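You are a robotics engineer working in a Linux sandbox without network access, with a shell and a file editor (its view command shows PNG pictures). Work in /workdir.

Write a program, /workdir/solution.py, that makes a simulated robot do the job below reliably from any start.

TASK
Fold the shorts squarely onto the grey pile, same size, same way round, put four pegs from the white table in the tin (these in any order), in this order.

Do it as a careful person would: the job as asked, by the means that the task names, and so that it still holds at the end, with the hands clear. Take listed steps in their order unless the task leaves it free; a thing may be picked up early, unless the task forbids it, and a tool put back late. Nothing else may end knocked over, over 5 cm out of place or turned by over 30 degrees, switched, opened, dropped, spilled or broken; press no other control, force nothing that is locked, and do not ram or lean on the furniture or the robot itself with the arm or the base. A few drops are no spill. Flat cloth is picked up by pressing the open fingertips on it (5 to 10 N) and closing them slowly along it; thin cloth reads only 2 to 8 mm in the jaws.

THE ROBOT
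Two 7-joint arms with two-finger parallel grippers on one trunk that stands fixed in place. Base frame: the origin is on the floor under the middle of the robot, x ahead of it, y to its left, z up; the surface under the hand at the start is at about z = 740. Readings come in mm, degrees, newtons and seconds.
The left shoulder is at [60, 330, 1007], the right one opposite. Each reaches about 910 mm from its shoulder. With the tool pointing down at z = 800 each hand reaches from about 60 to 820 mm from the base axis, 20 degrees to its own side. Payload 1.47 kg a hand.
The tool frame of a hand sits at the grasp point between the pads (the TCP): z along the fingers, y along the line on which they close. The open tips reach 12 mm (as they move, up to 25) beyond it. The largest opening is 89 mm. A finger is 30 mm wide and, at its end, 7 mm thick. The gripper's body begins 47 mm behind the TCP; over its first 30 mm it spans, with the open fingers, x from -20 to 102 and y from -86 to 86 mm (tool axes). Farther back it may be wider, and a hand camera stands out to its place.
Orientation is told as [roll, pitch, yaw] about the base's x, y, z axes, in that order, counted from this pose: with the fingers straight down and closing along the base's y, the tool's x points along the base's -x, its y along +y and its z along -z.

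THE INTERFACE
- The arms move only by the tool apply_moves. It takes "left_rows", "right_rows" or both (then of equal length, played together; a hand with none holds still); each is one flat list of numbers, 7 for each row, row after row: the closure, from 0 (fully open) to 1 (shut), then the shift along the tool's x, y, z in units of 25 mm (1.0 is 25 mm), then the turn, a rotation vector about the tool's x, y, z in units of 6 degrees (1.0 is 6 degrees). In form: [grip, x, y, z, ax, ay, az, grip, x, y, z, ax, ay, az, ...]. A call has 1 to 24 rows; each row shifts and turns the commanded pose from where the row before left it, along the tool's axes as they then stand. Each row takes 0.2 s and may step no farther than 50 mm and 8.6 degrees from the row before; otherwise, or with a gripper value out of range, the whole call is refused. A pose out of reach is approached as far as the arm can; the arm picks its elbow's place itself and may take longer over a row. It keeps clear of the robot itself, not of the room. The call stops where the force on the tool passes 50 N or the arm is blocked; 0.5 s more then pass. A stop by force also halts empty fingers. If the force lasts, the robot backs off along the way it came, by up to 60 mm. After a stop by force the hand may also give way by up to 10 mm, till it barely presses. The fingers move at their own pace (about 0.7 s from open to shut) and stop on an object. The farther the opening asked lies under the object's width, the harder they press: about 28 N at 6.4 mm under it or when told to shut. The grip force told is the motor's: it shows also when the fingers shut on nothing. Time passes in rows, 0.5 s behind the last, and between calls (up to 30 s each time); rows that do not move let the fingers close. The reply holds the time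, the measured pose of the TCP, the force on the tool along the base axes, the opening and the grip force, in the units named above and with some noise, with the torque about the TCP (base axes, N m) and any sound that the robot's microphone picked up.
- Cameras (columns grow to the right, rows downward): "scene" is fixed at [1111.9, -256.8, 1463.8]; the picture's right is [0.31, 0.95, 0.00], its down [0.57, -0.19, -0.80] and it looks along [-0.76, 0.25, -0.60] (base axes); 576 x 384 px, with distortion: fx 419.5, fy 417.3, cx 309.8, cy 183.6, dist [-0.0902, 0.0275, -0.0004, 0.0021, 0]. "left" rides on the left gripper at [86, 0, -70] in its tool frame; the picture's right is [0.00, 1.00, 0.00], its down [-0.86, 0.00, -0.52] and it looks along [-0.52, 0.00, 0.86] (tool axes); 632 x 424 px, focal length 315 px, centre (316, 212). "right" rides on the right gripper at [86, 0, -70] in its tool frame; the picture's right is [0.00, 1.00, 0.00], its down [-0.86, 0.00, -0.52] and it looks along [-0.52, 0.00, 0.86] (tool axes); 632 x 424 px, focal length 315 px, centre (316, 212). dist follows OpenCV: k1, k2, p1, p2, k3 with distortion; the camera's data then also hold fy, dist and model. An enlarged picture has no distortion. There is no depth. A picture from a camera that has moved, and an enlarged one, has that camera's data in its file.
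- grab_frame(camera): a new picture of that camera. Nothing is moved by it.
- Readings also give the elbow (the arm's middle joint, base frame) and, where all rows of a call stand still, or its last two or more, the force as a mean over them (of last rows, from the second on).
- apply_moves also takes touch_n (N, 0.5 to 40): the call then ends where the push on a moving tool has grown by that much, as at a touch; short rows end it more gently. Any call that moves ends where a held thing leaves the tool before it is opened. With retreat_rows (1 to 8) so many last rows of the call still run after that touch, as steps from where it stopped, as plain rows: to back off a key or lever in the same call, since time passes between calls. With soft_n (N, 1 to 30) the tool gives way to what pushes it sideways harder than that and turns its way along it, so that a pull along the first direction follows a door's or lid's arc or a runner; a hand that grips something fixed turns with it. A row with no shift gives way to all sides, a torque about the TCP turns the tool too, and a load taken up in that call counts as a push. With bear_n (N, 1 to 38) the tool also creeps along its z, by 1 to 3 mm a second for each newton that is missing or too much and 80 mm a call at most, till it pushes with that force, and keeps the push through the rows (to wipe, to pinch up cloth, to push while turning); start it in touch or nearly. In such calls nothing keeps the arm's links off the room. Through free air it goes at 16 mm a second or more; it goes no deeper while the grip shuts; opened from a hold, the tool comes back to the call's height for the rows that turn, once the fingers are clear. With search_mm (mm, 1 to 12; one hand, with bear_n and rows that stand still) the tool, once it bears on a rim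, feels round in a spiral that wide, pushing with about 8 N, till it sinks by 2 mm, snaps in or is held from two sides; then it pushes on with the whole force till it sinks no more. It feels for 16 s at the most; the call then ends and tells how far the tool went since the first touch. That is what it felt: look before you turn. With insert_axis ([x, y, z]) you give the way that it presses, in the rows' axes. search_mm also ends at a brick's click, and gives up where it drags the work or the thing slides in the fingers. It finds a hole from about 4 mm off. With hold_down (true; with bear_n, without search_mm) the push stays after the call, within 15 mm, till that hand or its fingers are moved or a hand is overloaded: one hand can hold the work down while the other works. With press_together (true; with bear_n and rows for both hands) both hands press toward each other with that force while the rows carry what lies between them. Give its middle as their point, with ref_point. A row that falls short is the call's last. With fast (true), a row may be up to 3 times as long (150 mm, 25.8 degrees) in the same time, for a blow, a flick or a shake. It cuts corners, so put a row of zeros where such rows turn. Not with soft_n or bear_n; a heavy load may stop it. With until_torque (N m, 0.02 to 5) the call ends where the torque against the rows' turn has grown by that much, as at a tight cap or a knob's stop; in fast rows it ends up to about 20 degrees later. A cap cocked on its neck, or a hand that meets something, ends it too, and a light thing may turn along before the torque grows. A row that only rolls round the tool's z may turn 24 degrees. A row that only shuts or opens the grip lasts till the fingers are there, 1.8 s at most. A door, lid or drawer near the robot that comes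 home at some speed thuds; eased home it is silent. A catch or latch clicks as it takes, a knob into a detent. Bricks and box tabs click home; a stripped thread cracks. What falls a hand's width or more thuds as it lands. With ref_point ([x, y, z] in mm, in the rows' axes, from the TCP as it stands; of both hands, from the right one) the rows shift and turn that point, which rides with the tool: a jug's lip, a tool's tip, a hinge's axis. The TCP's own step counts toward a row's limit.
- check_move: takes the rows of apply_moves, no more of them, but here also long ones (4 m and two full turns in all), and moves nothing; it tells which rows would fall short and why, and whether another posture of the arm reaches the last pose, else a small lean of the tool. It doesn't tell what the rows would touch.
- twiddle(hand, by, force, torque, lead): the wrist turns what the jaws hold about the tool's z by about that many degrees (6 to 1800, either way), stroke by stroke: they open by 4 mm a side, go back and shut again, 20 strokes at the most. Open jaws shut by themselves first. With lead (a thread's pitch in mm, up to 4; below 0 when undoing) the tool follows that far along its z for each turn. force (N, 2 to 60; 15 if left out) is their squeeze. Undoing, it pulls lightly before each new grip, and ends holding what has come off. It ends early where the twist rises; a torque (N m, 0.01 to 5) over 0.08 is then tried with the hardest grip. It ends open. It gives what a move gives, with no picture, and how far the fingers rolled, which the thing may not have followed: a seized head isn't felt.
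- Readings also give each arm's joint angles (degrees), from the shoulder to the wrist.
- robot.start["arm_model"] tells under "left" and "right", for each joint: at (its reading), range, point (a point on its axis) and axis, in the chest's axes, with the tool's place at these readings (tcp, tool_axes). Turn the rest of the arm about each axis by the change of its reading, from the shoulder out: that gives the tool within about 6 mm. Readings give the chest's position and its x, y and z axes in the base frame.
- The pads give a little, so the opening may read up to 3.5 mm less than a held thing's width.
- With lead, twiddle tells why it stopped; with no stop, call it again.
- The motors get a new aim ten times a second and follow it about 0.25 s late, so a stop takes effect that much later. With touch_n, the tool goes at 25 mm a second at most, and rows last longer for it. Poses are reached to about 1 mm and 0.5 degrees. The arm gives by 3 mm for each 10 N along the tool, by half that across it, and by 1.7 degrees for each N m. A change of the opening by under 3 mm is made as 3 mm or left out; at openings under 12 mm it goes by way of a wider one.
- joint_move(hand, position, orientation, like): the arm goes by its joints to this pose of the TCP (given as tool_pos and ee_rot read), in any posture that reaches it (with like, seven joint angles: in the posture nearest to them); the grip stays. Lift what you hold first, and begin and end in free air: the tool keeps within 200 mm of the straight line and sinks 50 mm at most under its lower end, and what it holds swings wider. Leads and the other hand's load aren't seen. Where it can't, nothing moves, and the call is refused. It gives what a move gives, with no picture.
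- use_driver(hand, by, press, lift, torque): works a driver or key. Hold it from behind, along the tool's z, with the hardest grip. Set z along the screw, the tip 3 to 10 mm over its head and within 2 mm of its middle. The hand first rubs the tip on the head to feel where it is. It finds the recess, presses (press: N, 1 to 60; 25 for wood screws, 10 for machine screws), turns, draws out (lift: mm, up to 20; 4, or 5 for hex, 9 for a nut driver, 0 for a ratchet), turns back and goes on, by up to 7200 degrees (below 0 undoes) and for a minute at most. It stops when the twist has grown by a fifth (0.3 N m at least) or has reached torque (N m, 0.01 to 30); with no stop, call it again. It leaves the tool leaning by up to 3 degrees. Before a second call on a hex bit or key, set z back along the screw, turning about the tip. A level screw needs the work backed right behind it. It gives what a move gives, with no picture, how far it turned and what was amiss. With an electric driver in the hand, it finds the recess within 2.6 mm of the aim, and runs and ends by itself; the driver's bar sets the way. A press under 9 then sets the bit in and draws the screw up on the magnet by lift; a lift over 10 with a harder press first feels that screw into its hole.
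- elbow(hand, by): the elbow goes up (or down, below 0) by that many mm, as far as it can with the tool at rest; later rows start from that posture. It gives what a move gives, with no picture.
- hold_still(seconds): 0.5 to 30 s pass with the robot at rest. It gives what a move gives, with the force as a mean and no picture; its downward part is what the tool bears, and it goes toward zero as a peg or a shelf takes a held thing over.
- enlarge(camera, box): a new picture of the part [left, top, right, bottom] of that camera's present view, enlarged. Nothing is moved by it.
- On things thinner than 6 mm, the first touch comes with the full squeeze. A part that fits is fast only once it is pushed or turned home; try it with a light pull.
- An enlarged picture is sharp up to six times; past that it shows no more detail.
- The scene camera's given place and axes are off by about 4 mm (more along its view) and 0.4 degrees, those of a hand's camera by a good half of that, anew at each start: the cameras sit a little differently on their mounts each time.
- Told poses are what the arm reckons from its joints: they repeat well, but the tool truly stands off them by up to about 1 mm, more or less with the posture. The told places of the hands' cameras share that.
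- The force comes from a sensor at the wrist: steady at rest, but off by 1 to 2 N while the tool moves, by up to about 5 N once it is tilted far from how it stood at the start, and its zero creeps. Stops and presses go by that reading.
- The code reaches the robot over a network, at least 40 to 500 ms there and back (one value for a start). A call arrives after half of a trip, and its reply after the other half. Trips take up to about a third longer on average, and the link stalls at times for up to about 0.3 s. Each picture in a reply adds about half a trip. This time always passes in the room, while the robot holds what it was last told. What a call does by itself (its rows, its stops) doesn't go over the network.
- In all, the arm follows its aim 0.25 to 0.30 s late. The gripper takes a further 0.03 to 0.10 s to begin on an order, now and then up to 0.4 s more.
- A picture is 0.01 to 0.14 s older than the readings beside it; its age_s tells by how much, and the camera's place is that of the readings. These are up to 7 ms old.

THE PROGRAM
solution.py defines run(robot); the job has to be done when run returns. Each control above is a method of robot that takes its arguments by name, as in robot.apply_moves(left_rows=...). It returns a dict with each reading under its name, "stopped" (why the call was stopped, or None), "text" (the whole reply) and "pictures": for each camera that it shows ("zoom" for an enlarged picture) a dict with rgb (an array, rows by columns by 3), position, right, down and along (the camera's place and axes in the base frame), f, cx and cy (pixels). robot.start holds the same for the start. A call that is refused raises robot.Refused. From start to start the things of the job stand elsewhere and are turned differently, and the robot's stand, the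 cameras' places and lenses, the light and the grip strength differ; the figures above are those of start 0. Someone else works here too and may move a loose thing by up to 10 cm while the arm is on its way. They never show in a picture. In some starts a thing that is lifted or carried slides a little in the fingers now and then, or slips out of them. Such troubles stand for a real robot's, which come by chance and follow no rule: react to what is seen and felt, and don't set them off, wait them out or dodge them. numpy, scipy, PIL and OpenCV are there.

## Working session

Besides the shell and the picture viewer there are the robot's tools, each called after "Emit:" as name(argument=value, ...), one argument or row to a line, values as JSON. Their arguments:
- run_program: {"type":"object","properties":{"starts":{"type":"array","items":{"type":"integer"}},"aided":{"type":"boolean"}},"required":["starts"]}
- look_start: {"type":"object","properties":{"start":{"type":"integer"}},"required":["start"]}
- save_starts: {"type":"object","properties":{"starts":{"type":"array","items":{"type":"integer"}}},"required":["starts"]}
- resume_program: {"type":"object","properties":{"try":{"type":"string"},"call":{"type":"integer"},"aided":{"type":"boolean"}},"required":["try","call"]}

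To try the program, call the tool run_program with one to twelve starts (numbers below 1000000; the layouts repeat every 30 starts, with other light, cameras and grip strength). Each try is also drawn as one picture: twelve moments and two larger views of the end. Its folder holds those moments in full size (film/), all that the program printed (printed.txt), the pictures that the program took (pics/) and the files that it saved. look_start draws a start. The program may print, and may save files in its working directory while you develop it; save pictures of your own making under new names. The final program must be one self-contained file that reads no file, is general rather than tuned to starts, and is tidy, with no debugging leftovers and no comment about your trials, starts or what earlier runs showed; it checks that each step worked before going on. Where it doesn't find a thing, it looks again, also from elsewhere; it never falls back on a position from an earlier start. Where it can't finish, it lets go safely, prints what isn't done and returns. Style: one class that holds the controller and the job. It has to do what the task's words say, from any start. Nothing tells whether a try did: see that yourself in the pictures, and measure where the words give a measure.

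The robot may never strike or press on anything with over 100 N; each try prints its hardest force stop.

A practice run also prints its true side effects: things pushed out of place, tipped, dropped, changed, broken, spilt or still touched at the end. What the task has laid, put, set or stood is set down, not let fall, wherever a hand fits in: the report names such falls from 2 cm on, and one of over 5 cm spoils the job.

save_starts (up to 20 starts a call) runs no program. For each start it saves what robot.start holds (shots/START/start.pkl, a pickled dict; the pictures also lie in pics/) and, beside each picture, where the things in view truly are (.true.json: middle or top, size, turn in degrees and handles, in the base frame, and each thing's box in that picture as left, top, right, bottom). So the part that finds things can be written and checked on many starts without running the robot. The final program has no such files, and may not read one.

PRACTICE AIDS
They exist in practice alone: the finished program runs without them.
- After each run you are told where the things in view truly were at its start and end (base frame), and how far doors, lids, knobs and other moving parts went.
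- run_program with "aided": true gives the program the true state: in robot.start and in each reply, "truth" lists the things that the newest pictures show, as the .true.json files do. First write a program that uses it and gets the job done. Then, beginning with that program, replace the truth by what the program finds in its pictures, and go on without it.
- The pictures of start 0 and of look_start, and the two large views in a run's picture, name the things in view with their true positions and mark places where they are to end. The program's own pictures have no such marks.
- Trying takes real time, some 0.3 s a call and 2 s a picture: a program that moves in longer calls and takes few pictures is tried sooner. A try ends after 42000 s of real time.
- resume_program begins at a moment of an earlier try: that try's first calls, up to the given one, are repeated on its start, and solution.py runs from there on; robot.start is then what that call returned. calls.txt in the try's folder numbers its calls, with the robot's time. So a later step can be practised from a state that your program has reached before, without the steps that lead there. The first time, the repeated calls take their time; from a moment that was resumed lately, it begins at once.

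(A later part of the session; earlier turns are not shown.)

View /workdir/tmp/a.png

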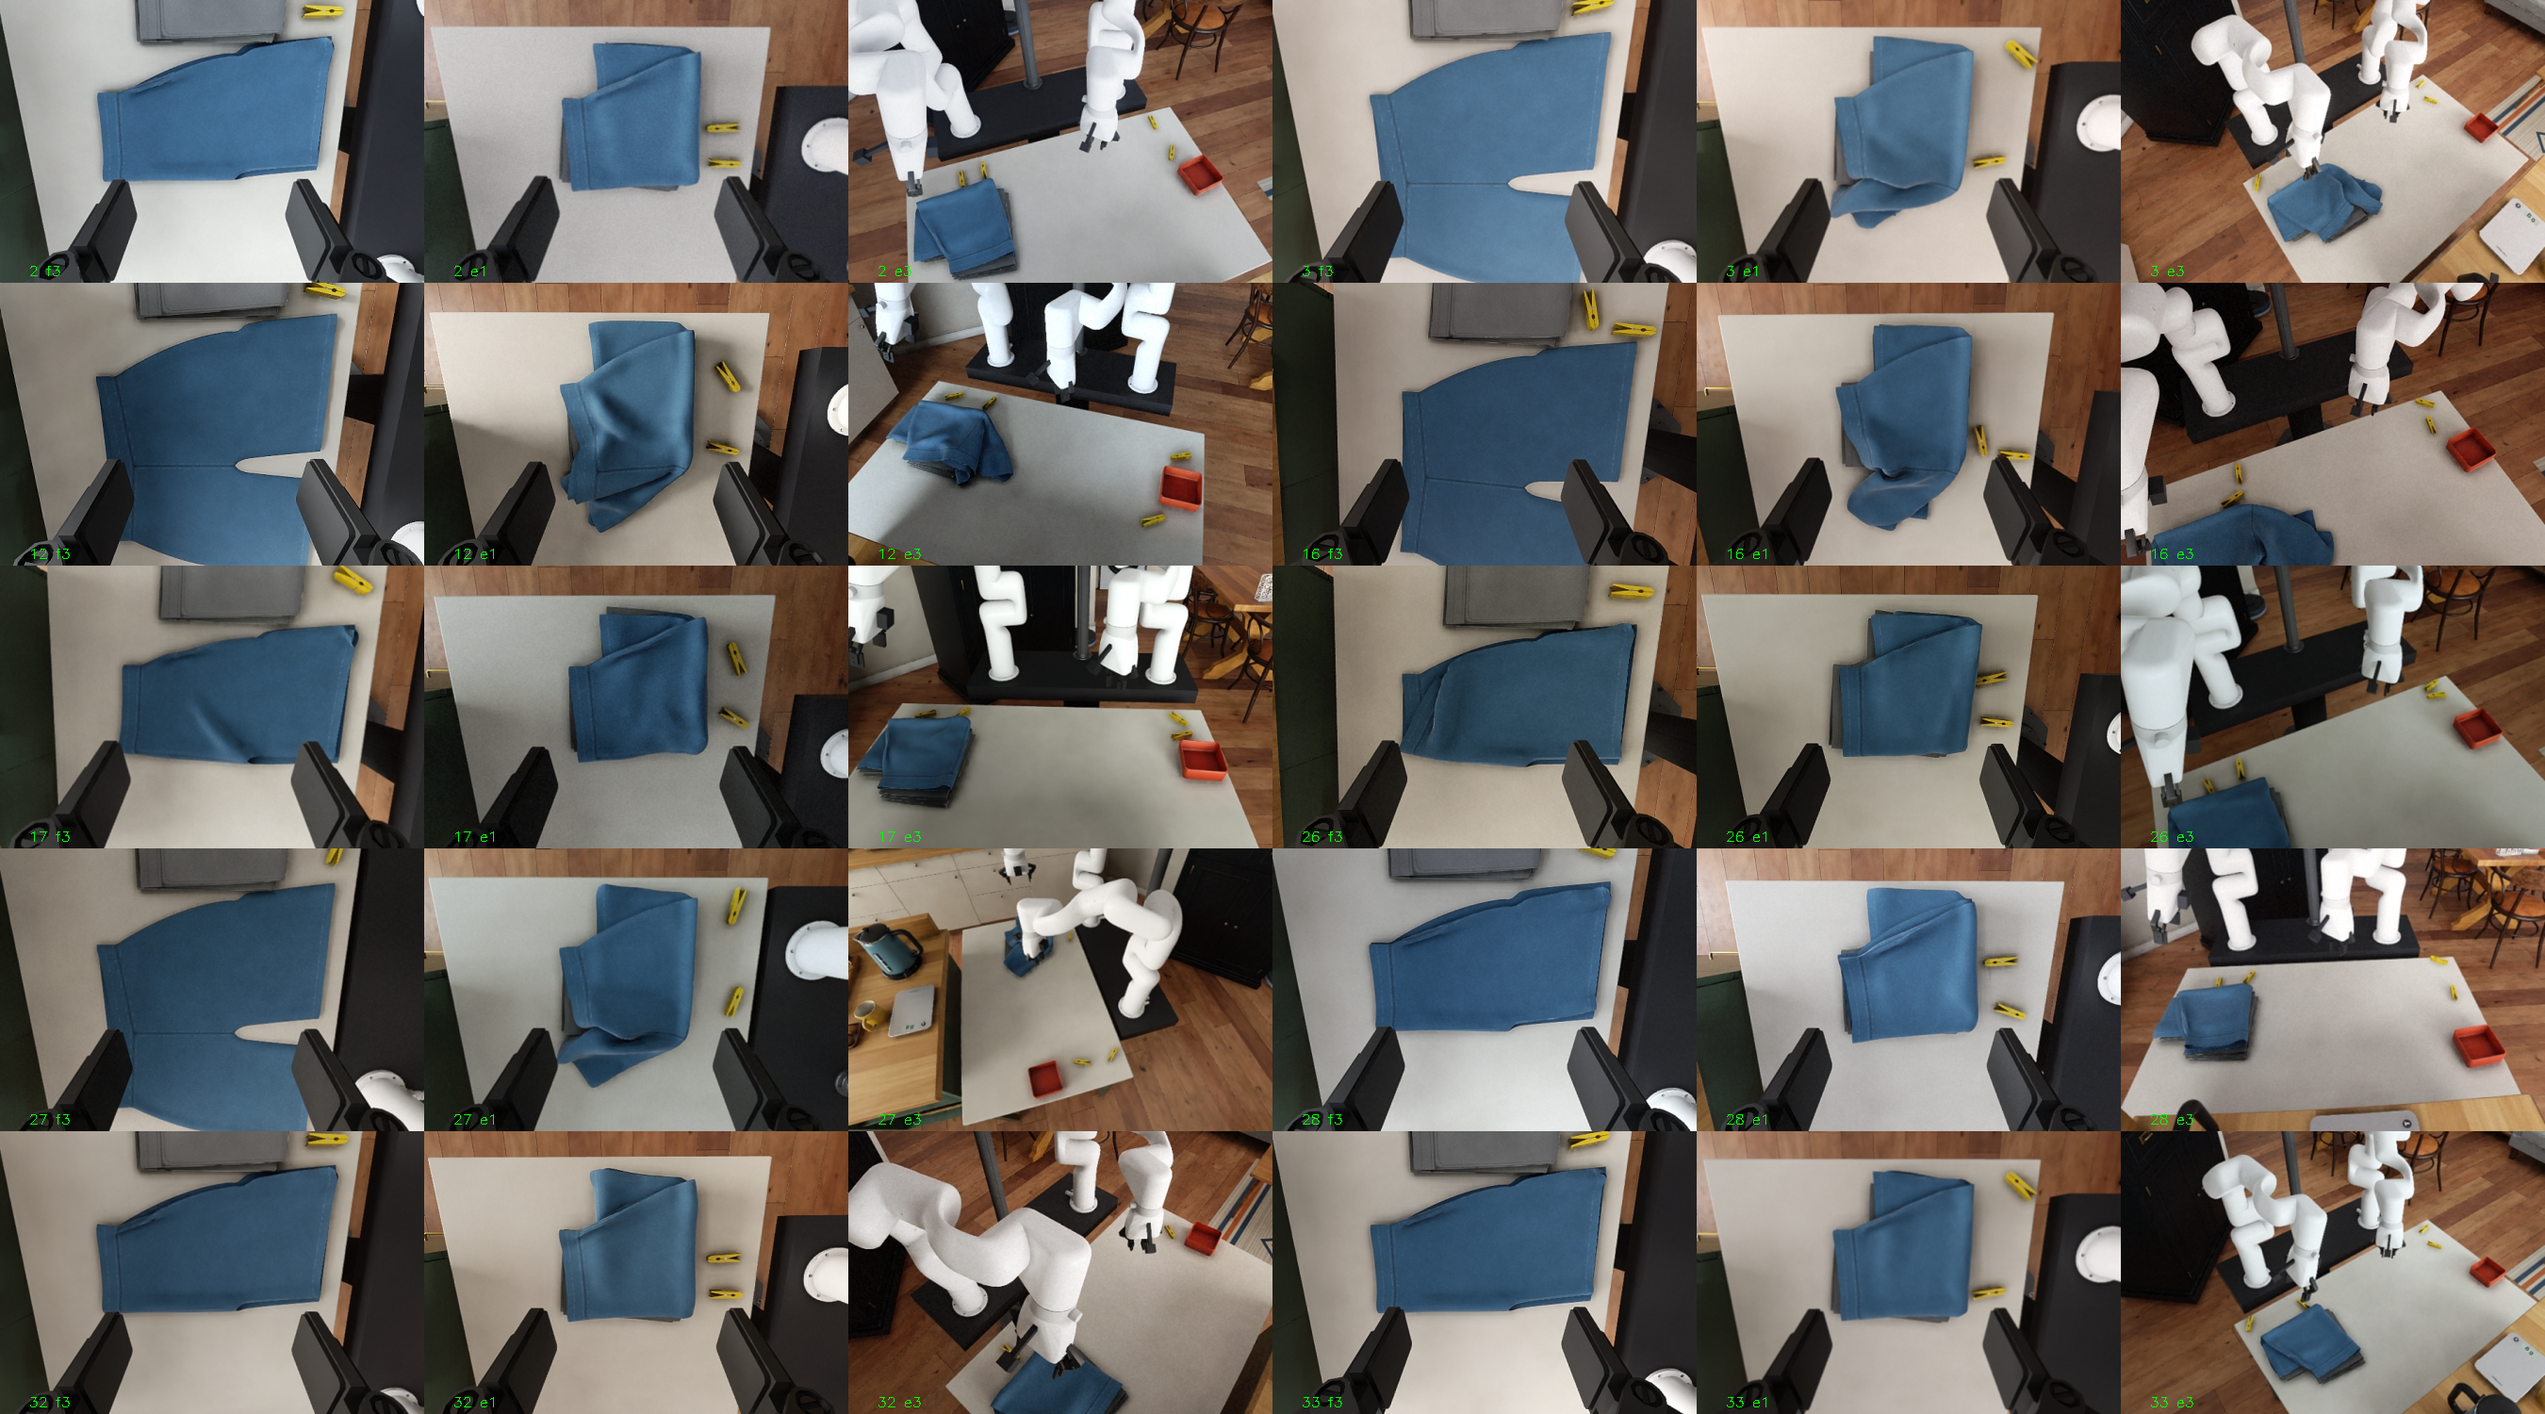

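```bash
cd /workdir; ls; ls dev tmp runs | head -150; cat dev/base.py
```

```text
dev
pics
runs
shots
solution.py
start0
tmp
dev:
base.py
e1.py
e2.py
e3.py
e4.py
e5.py
e6.py
fake.py
kin.py
mk.py
show.py
vis.py

runs:
003_start2
004_start14
005_start2
005_start32
005_start62
006_start13
006_start14
006_start16
006_start2
006_start21
006_start27
006_start32
006_start39
006_start9
007_start12
007_start13
007_start16
007_start2
007_start21
007_start26
007_start27
007_start3
007_start32
007_start33
007_start39
007_start9
008_start10
008_start13
008_start14
008_start23
008_start35
008_start38
008_start39
008_start5
008_start8
008_start9
009_start12
009_start16
009_start17
009_start2
009_start26
009_start27
009_start28
009_start3
009_start32
009_start33

tmp:
a.png
c.py
cl.pkl
cr.pkl
e1.pkl
e3.pkl
f0.pkl
f1.pkl
f2.pkl
f3.pkl
f4.pkl
gl.pkl
gr.pkl
h0.pkl
h1.pkl
h2.pkl
h3.pkl
lay.py
log.txt
m_right0.png
m_scene0.png
mk5.py
mk6.py
mont.py
o.py
summ.py
t1.pkl
t2.pkl
t3.pkl
import math, pickle, time, json
import cv2
import numpy as np
from scipy.spatial.transform import Rotation as Rot

R0 = np.diag([-1.0, 1.0, -1.0])
SH = {'left': np.array([60., 330, 1007]), 'right': np.array([60., -330, 1007])}
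def rot(roll=0, pitch=0, yaw=0):
    return Rot.from_euler('xyz', [roll, pitch, yaw], degrees=True).as_matrix() @ R0
def aim(az, tilt=0, spin=0):
    """tool leaning toward azimuth az by tilt, camera on that side, then spun about its own axis (ccw from above)"""
    return Rot.from_euler('zyz', [180+spin, -tilt, az], degrees=True).as_matrix() @ R0
def rpy(R): return [float(v) for v in Rot.from_matrix(R @ R0).as_euler('xyz', degrees=True)]
def G(gap): return 1-gap/89
def unit(az): return np.array([math.cos(math.radians(az)), math.sin(math.radians(az)), 0])
def tipoff(R):
    return 25*R[:,2] - 12*np.clip(R[2,0]/0.17,-1,1)*R[:,0]
def at(tip, R, g=None): return (np.array(tip,float)-tipoff(R), R, g)
def W(a): return float(np.interp(a,[0,155,180,230,280,330,380,430,480],[316,301,290,280,269,252,230,202,197]))

class Arm:
    def __init__(s,start,h):
        m=start['arm_model'][h]; c=np.array(start['chest position']); s.h=h
        s.q0=np.array(m['at']); s.rng=np.array(m['range']); s.pt=np.array(m['point'])+c; s.ax=np.array(m['axis']); s.ax/=np.linalg.norm(s.ax,axis=1)[:,None]
        s.tcp=np.array(m['tcp'])+c; s.R=np.array(m['tool_axes']).T
    def fk(s,q):
        R=np.eye(3); t=np.zeros(3); P=[];A=[]
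        for i in range(7):
            p=R@s.pt[i]+t; a=R@s.ax[i]; P.append(p);A.append(a)
            Q=Rot.from_rotvec(a*np.radians(q[i]-s.q0[i])).as_matrix(); R=Q@R; t=Q@(t-p)+p
        return R@s.tcp+t, R@s.R, np.array(P), np.array(A)
def like(h,p,R):
    d=np.array(p)-SH[h]; az=math.degrees(math.atan2(d[1],d[0])); sg=1 if h=='right' else -1
    x=R[:,0]-R[:,2]*0; z=R[:,2]
    k=np.cross(z,[0,0,-1.]); n=np.linalg.norm(k)
    if n>1e-6: x=Rot.from_rotvec(k/n*math.acos(np.clip(-z[2],-1,1))).apply(x)
    sp=(math.degrees(math.atan2(x[1],x[0]))-az+180)%360-180
    return [sg*az,25,0,90,0,75,-sg*sp]
def need_tilt(h,tip,az,margin=15,spin=0,lo=0):
    for t in range(lo,86,2):
        p,R,_=at(tip,aim(az,t,spin))
        c=p-247*R[:,2]; z=R[:,2]; d=SH[h]-c; d-=z*(d@z); w=c+76*d/np.linalg.norm(d)
        if np.linalg.norm(w-SH[h])<649-margin: return t
    return 85

import re
def short(r):
    return max([float(x) for k,v in r.items() if 'reach' in k for x in re.findall(r'short by ([0-9.]+) mm',str(v))]+[0])
def wristd(h,p,R):
    z=R[:,2]; c=p-247*z-SH[h]; al=c@z; pe=math.sqrt(max(c@c-al*al,0))
    return math.hypot(al,pe-76)
def fit(h,tip,R,far=625,near=250,L=22):
    """lean R as little as needed for the wrist to be in range; returns TCP, R"""
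    tip=np.array(tip,float); d=tip-SH[h]; k=np.cross(R[:,2],d); k/=np.linalg.norm(k)
    w=wristd(h,tip-L*R[:,2],R); sg=1 if w>far else -1
    ang=math.degrees(math.acos(R[:,2]@d/np.linalg.norm(d)))
    Q=R
    for t in np.arange(0,max(ang-17,1) if sg>0 else 50,1.0):
        Q=Rot.from_rotvec(k*math.radians(t*sg)).as_matrix()@R
        if near<=wristd(h,tip-L*Q[:,2],Q)<=far: break
    return tip-L*Q[:,2],Q
def rz(a): return Rot.from_euler('z',a,degrees=True).as_matrix()
def rx(a): return Rot.from_euler('x',a,degrees=True).as_matrix()
def ry(a): return Rot.from_euler('y',a,degrees=True).as_matrix()
class Base:
    def __init__(s, robot):
        s.r = robot
        s.last = robot.start
        s.grip = {h: 0.0 if s.last[h+'_finger_gap']>80 else (1.0 if s.last[h+'_finger_gap']<12 else 1-s.last[h+'_finger_gap']/89) for h in ('left','right')}
        s.n = 0
        s.f = open('log.txt','w')
    def log(s,*a): print(*a,file=s.f,flush=True)
    def pos(s, h): return np.array(s.last[h+'_tool_pos'], float)
    def ori(s, h): return rot(*s.last[h+'_ee_rot'])
    def tip(s,h): return s.pos(h)+tipoff(s.ori(h))
    def rel(s,h,d,g=None): R=s.ori(h); return fit(h,s.pos(h)+22*R[:,2]+d,R,636,215)+(g,)
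    def say(s, tag, hands):
        l = s.last
        s.log(f"[{s.n}] {tag} t={l['time']:.1f}", l['stopped'] or '', *[f"| {h[0]} tip={np.round(s.tip(h)).astype(int)} f={l[h+'_ft_force']} gap={l[h+'_finger_gap']} gf={l[h+'_grip_force']} q={np.round(l[h+'_joint angles']).astype(int)}" for h in hands], *[f'!! {k}: {v}' for k,v in l.items() if 'reach' in k or 'sound' in k or 'heard' in k])
    def call(s, name, **kw):
        r = getattr(s.r, name)(**kw)
        s.n += 1
        if 'left_tool_pos' in r: s.last = r
        return r
    def jm(s,h,p,R,g=None,tag='jm',out=0):
        q=like(h,p,R); q[0]-=0.7*out; q[2]+=out
        try: s.call('joint_move',hand=h,position=[float(v) for v in p],orientation=rpy(R),like=q)
        except s.r.Refused as e: s.n+=1; s.log('REFUSED',h,p,e); return False
        s.say(tag,[h]); return True
    def rows(s, h, way):
        p, R = s.pos(h), s.ori(h)
        out = []
        for q, Q, g in way:
            d = R.T @ (q - p) / 25
            w = Rot.from_matrix(R.T @ Q).as_rotvec(degrees=True) / 6
            out += [float(np.clip(g,0,1)), *map(float, d), *map(float, w)]
            p, R = q, Q
        return out
    def go(s, *keys, step=40, turn=7.5, tag='', **kw):
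        hands = [h for h in ('left','right') if any(h in k for k in keys)]
        cur = {h: (s.pos(h), s.ori(h), s.grip[h]) for h in hands}
        ways = {h: [] for h in hands}
        for k in keys:
            tg = {}
            n = k.get('n', 1)
            for h in hands:
                p, R, g = (list(k.get(h, (None,)))+[None]*3)[:3]
                p0, Q0, g0 = cur[h]
                tg[h] = (p0 if p is None else np.array(p, float), Q0 if R is None else R, g0 if g is None else g)
                n = max(n, math.ceil(np.linalg.norm(tg[h][0]-p0)/step), math.ceil(np.degrees(Rot.from_matrix(Q0.T@tg[h][1]).magnitude())/turn))
            for h in hands:
                p0, Q0, g0 = cur[h]; p, R, g = tg[h]
                w = Rot.from_matrix(Q0.T@R).as_rotvec()
                for i in range(1, n+1):
                    a = i/n
                    ways[h].append((p0+(p-p0)*a, Q0@Rot.from_rotvec(w*a).as_matrix(), g0+(g-g0)*a))
                cur[h] = tg[h]
        rows = {h: s.rows(h, w) for h, w in ways.items()}
        n = len(ways[hands[0]])
        for i in range(0, n, 24):
            r = s.call('apply_moves', **{h+'_rows': rows[h][7*i:7*i+168] for h in hands}, **kw)
            for h, w in ways.items(): s.grip[h] = w[i:i+24][-1][2]
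            s.say(tag,hands)
            if r['stopped'] or short(r)>12: break
        return r
    def pic(s, cam, name):
        r = s.call('grab_frame', camera=cam)
        p = r['pictures'][cam]
        pickle.dump((p, r.get('truth')), open(name+'.pkl', 'wb'))
        if r.get('truth'):
            for S in r['truth']:
                if S['name']=='blue shorts' and cam=='scene': s.log('   ',name,*[f'{k}={np.array(S[k]).astype(int).tolist()}' for k in ('own_corners','neck','top_z')])
                if S['name']=='tin' and cam=='scene': s.log('    tin',S['centre'],S['yaw'],S['tilt'])
        return r
def named(t,n): return [x for x in t if x['name']==n]
```

```bash
cd /workdir; cat dev/e6.py; cat tmp/mk6.py; cat dev/mk.py
```

```text
def pinch(b, specs, gap=45, force=7, keep=1.0, n=8):
    """specs: hand -> (inner fingertip place on the cloth, R, outward unit vector)"""
    b.go({h:at(np.array(p)+u*gap/2+[0,0,4],R,G(gap)) for h,(p,R,u) in specs.items()},tag='down')
    b.go({**{h:(None,) for h in specs},'n':4}, bear_n=force, tag='bear')
    b.go({**{h:(b.pos(h)-u*(gap/2-3)*keep,None,1.0) for h,(p,R,u) in specs.items()},'n':n},{**{h:(None,) for h in specs},'n':1}, bear_n=force, tag='close')

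def free_tin(b,xh,yc,v):
    m=v['tin']; C=np.array([xh+177,yc+299,742.])
    if m=='toward': p=np.array([xh+177,yc+367,763]); R=aim(-90,35)
    else: p=np.array([xh+205,yc+298.5,762]); R=aim(0,0)
    hold=np.array([xh+v.get('ha',150),yc+70,743]); RR=aim(60,max(10,need_tilt('right',hold,60)))
    b.jm('right',*at(hold+[0,0,40],RR)); b.jm('left',*at(p+[0,0,70],R),out=20)
    b.go({'left':at(p+[0,0,40],R,G(24)),'right':at(hold+[0,0,20],RR,G(45))},{'left':at(p,R,G(24)),'right':at(hold+[0,0,3],RR)},{'left':(None,None,1.0)},tag='grip')
    b.go({'right':(None,),'n':5},bear_n=30,hold_down=True,tag='hold')
    P=b.pos('left'); st={'Q':np.eye(3),'d':np.zeros(3)}
    def mv(Q=None,d=None,tag='',n=1):
        if Q is not None: st['Q']=Q
        if d is not None: st['d']=np.array(d,float)
        return {'left':(C+st['Q']@(P-C)+st['d'],st['Q']@R),'n':n}
    def F(): return np.linalg.norm(b.last['left_ft_force'])
    def pull(u,lim,n=8,step=7):
        u=np.array(u,float)/np.linalg.norm(u); top=0
        for i in range(n):
            b.go(mv(d=st['d']+u*step),tag='pull'); top=max(top,F())
            if F()>lim: return False
            if top>5 and F()<1.5: return True
    if m=='y': pull([0,1,0.1],32)
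    if m=='diag': pull([0.7,1,0.1],32)
    if m=='up': b.go(mv(d=[0,-40,110]),tag='up'); pull([0,0.3,1],30,10,9)
    if m=='away': b.go(mv(d=[0,-25,80]),mv(Q=rx(-35)),tag='up'); pull([0,0.5,1],30,10,9)
    if m=='toward': b.go(mv(d=[0,0,8]),*[mv(Q=rx(a)) for a in np.linspace(0,80,12)[1:]],tag='tip'); pull([0,1,0],30)
    if m in('yaw','roll','pitch'):
        b.go(mv(d=[0,0,6 if m=='yaw' else 40]))
        if not pull([0,1,0],v.get('lim',8)):
            f={'yaw':rz,'roll':rx,'pitch':ry}[m]; A=v.get('amp',25)
            for a in ([A,-A,A,0] if m=='yaw' else [-15,30,-15,0] if m=='roll' else [-30,15,-30,0]):
                b.go(mv(Q=f(a)),tag='wig')
                if F()<1.5: break
            pull([0,1,0],30,4)
    if m=='press':
        b.go({'left':(None,),'n':4},bear_n=25,tag='press'); P=b.pos('left')
        b.go(mv(d=[0,12,0],n=3),bear_n=25,tag='slide'); b.go(mv(d=[0,12,8]),tag='lift'); pull([0,1,0],30,4)
    b.pic('scene','t1')
    b.go(mv(Q=np.eye(3),d=[0,30,12]),mv(d=[0,30,1]),{'left':(None,None,G(24))},tag='back')
    b.go({'left':at([xh+150,yc+320,850],aim(0,20),0.0),'right':(b.pos('right')+[0,0,60],)})
    b.pic('left','t3'); b.pic('scene','t2')

def fold1(b,xh,yc,v):
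    aF=v.get('aF',380); d=v.get('d',0); g=v.get('gap',45); m=v.get('near','bis'); ins=g-10
    AZ={'left':-20,'right':{'bis':45,'hem':75,'side':25,'pleat':60}[m]}
    U={h:unit(AZ[h]+90) for h in AZ}
    E0={'left':np.array([xh+aF,yc+W(aF),743]),'right':np.array([xh,yc+316,743])+{'bis':[6,-6,0],'hem':[0,-22,0],'side':[28,-3,0],'pleat':[10,-22,0]}[m]}
    P={h:E0[h]-U[h]*ins for h in AZ}
    T0={h:need_tilt(h,P[h]+U[h]*g/2,AZ[h],12) for h in P}
    b.log('tilts',T0)
    b.jm('right',*at([400,-150,950],aim(AZ['right'],20)))
    b.jm('left',*at(P['left']+U['left']*g/2+[0,0,60],aim(AZ['left'],T0['left'])),out=30)
    q=P['right']+U['right']*g/2
    b.go({'right':at(q+[0,0,50],aim(AZ['right'],T0['right']+5),G(g)),'left':(None,None,G(g))},step=48,tag='to')
    pinch(b,{h:(P[h],aim(AZ[h],T0[h]),U[h]) for h in P},g)
    S={h:b.tip(h) for h in P}
    AZ1={'left':-10,'right':-AZ['right']}
    k=v.get('k',10)
    def arc(h,t):
        w=S[h][1]-yc
        if t<=1: a=t*math.pi/2; y=w*math.cos(a); z=(w-k)*math.sin(a)*0.5+(w-k)*(1-math.cos(a))*0.5
        else: y=-(t-1)*(w-v.get('k2',12)); z=(2-t)*(w-k)+(t-1)*18
        az=AZ[h]+(AZ1[h]-AZ[h])*np.clip((t-0.8)/1.1,0,1)
        lean=T0[h]*(1-t/2) if h=='left' else np.interp(t,[0,0.6,1.1,1.8],[T0[h],45,40,0])
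        R=rz(AZ[h])@ry(-lean)@rz(-AZ[h])@aim(az)
        return fit(h,[S[h][0]-(3 if h=='right' else 0),yc+y,742+z],R,635)
    b.go(*[{h:arc(h,t) for h in P} for t in np.linspace(0,1,13)[1:]],step=48,turn=8.4, tag='up')
    b.pic('scene','f0')
    b.go(*[{h:arc(h,t) for h in P} for t in np.linspace(1,2,15)[1:]],step=48,turn=8.4, tag='flip')
    b.pic('scene','f1'); b.pic('left','gl'); b.pic('right','gr')
    sw={'left':np.array([0,-1,0])*v.get('sweep',45),'right':unit(-135)*v.get('sweep',45)}
    b.go({h:(None,None,G(30)) for h in P},{h:b.rel(h,sw[h]+[0,0,3]) for h in P},{h:b.rel(h,sw[h]+[0,0,70]) for h in P},step=25,tag='open')
    b.go({'left':fit('left',[xh+240,yc-150,1080],aim(-90,18))+(0.0,),'right':fit('right',[xh+240,yc-470,1050],aim(-90,18))+(0.0,)},step=48,turn=8.4)
    b.pic('left','f3'); p=b.pic('right','f4')
    return b.pic('scene','f2'),p

def phi_for(B,s,far):
    for f in range(0,50):
        a=math.radians(f); p=B+s*math.sin(a)*np.array([-math.sin(a),math.cos(a),0])
        if np.linalg.norm((p-SH['left'])[:2])<far: break
    return f

def fold2(b,S,pile,v):
    own=np.array(S['own_corners']); xw=own[2,0]; yr=own[1,1]
    ye=(S['neck'][1]+yr+318)/2; ac=v.get('ac',205); xc=xw-480+ac; g=v.get('gap2',75); hp=g/2-5; L=480-ac-hp
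    iL,iR=v.get('iL',25),v.get('iR',30)
    P={'left':np.array([xc+g/2,ye-iL,746]),'right':np.array([xc+g/2,yr+316-W(ac)+iR,746])}
    P['left'][1]=max(P['left'][1],P['right'][1]+200)
    R={h:aim(-90,need_tilt(h,P[h],-90) if h=='left' else 0) for h in P}
    b.go({h:at(P[h]+[-g/2,0,50],R[h],G(g)) for h in P},step=48,turn=8.4,tag='to2')
    pinch(b,{h:(P[h],R[h],unit(180)) for h in P},g,v.get('force',9),keep=0,n=10)
    b.pic('left','cl'); b.pic('right','cr')
    T={h:b.tip(h) for h in P}; w=T['left'][1]-T['right'][1]+v.get('stretch',4); zp=774
    b.go({h:fit(h,T[h]+[0,0,60],aim(-90)) for h in P},{h:fit(h,T[h]+[0,0,L+75],aim(-90)) for h in P},step=30,tag='lift')
    b.pic('scene','h0')
    pc=np.array([pile[0],pile[1],zp]); Q=rz(pile[2]+90)
    N=pc+Q@[-135+hp,155-iL,0]
    def key(s,dz=0,dx=0,fmin=0):
        B=N+Q@[s+dx,0,0]; f=max(phi_for(B,s,v.get('far',860)),fmin); a=math.radians(f); e=Q@[-math.sin(a),math.cos(a),0]
        pl=B+s*math.sin(a)*e+[0,0,s*math.cos(a)+dz]
        pr=pl-w*math.cos(a)*e+[0,0,w*math.sin(a)]
        R=Q@rz(f)@aim(-90,f)
        R=Q@ry(-v.get('lean',0))@Q.T@R
        return {'left':fit('left',pl,R,635),'right':fit('right',pr,R,625)},f
    dx=v.get('dx',-15)
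    k,f=key(L,30,dx); b.log('phi',f)
    b.go({**k,'n':14},{'n':4},tag='over')
    b.pic('scene','h1')
    ks=[key(s,np.interp(s,[0,40,L],[22,5,0]),np.interp(s,[0,L],[0,dx]),f*(s/L)**1.5) for s in np.linspace(L,0,15)]
    b.go(*[x[0] for x in ks[:8]],tag='lay1')
    b.pic('scene','h2')
    b.go(*[x[0] for x in ks[8:]],tag='lay2')
    b.pic('scene','h3')
    b.go({**{h:(b.pos(h)+[-8,0,0],None,G(32)) for h in P},'n':2},{h:b.rel(h,[-65,0,5]) for h in P},{h:b.rel(h,[-65,0,80]) for h in P},step=25,tag='open')
    b.go({'left':fit('left',[450,100,950],aim(-45)),'right':fit('right',[pc[0]-10,pc[1],1100],aim(-90,18))+(0.0,)},step=48,turn=8.4,tag='away')
    b.pic('right','e1'); b.pic('scene','e3')

def run(robot):
    b = Base(robot); t0=time.time()
    st,v=VAR[tuple(robot.start['left_tool_pos'][:2])]; b.log(st,v)
    T=robot.start['truth']; S=named(T,'blue shorts')[0]; yc=S['neck'][1]; xh=S['neck'][0]-480
    if 'tin' in v: return free_tin(b,xh,yc,v)
    r,p=fold1(b,xh,yc,v)
    p=max(named(p['truth'],'folded grey shorts')+named(T,'folded grey shorts') or [{'centre':[xh+250,yc-470,0],'yaw':-90}],key=lambda p:p['centre'][2]); b.log('pile',p['centre'],p['yaw'])
    fold2(b,named(r['truth'],'blue shorts')[0],[*p['centre'][:2],p['yaw']],v)
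import sys; sys.path.insert(0,'/workdir/dev')
from mk import build
V={2:dict(),32:dict(aF=420,gap2=89,lean=30),3:dict(aF=330,gap2=65,force=14),33:dict(k=30,sweep=15,gap2=89,force=14),
   16:dict(aF=380,dx=-30),26:dict(aF=330,gap=36,far=880,dx=-40),27:dict(aF=420,gap=36),12:dict(aF=450,lean=30,dx=0),28:dict(k=-10,k2=25,iR=22),17:dict(aF=350,gap2=80,dx=-30),
   9:dict(tin='y'),39:dict(tin='diag',ha=80),14:dict(tin='up'),5:dict(tin='away'),35:dict(tin='toward'),13:dict(tin='yaw'),23:dict(tin='roll'),8:dict(tin='pitch'),38:dict(tin='press'),10:dict(tin='yaw',lim=15,amp=40)}
build(['base.py','e6.py'],V)
import pickle,sys
def build(parts,variants):
    V={}
    for s,v in variants.items():
        d=pickle.load(open(f'/workdir/shots/{s}/start.pkl','rb')); V[tuple(d['left_tool_pos'][:2])]=(s,v)
    src=''.join(open('/workdir/dev/'+p).read()+'\n' for p in parts)+'VAR='+repr(V)+'\n'
    compile(src,'solution.py','exec'); open('/workdir/solution.py','w').write(src); print(list(variants))
```

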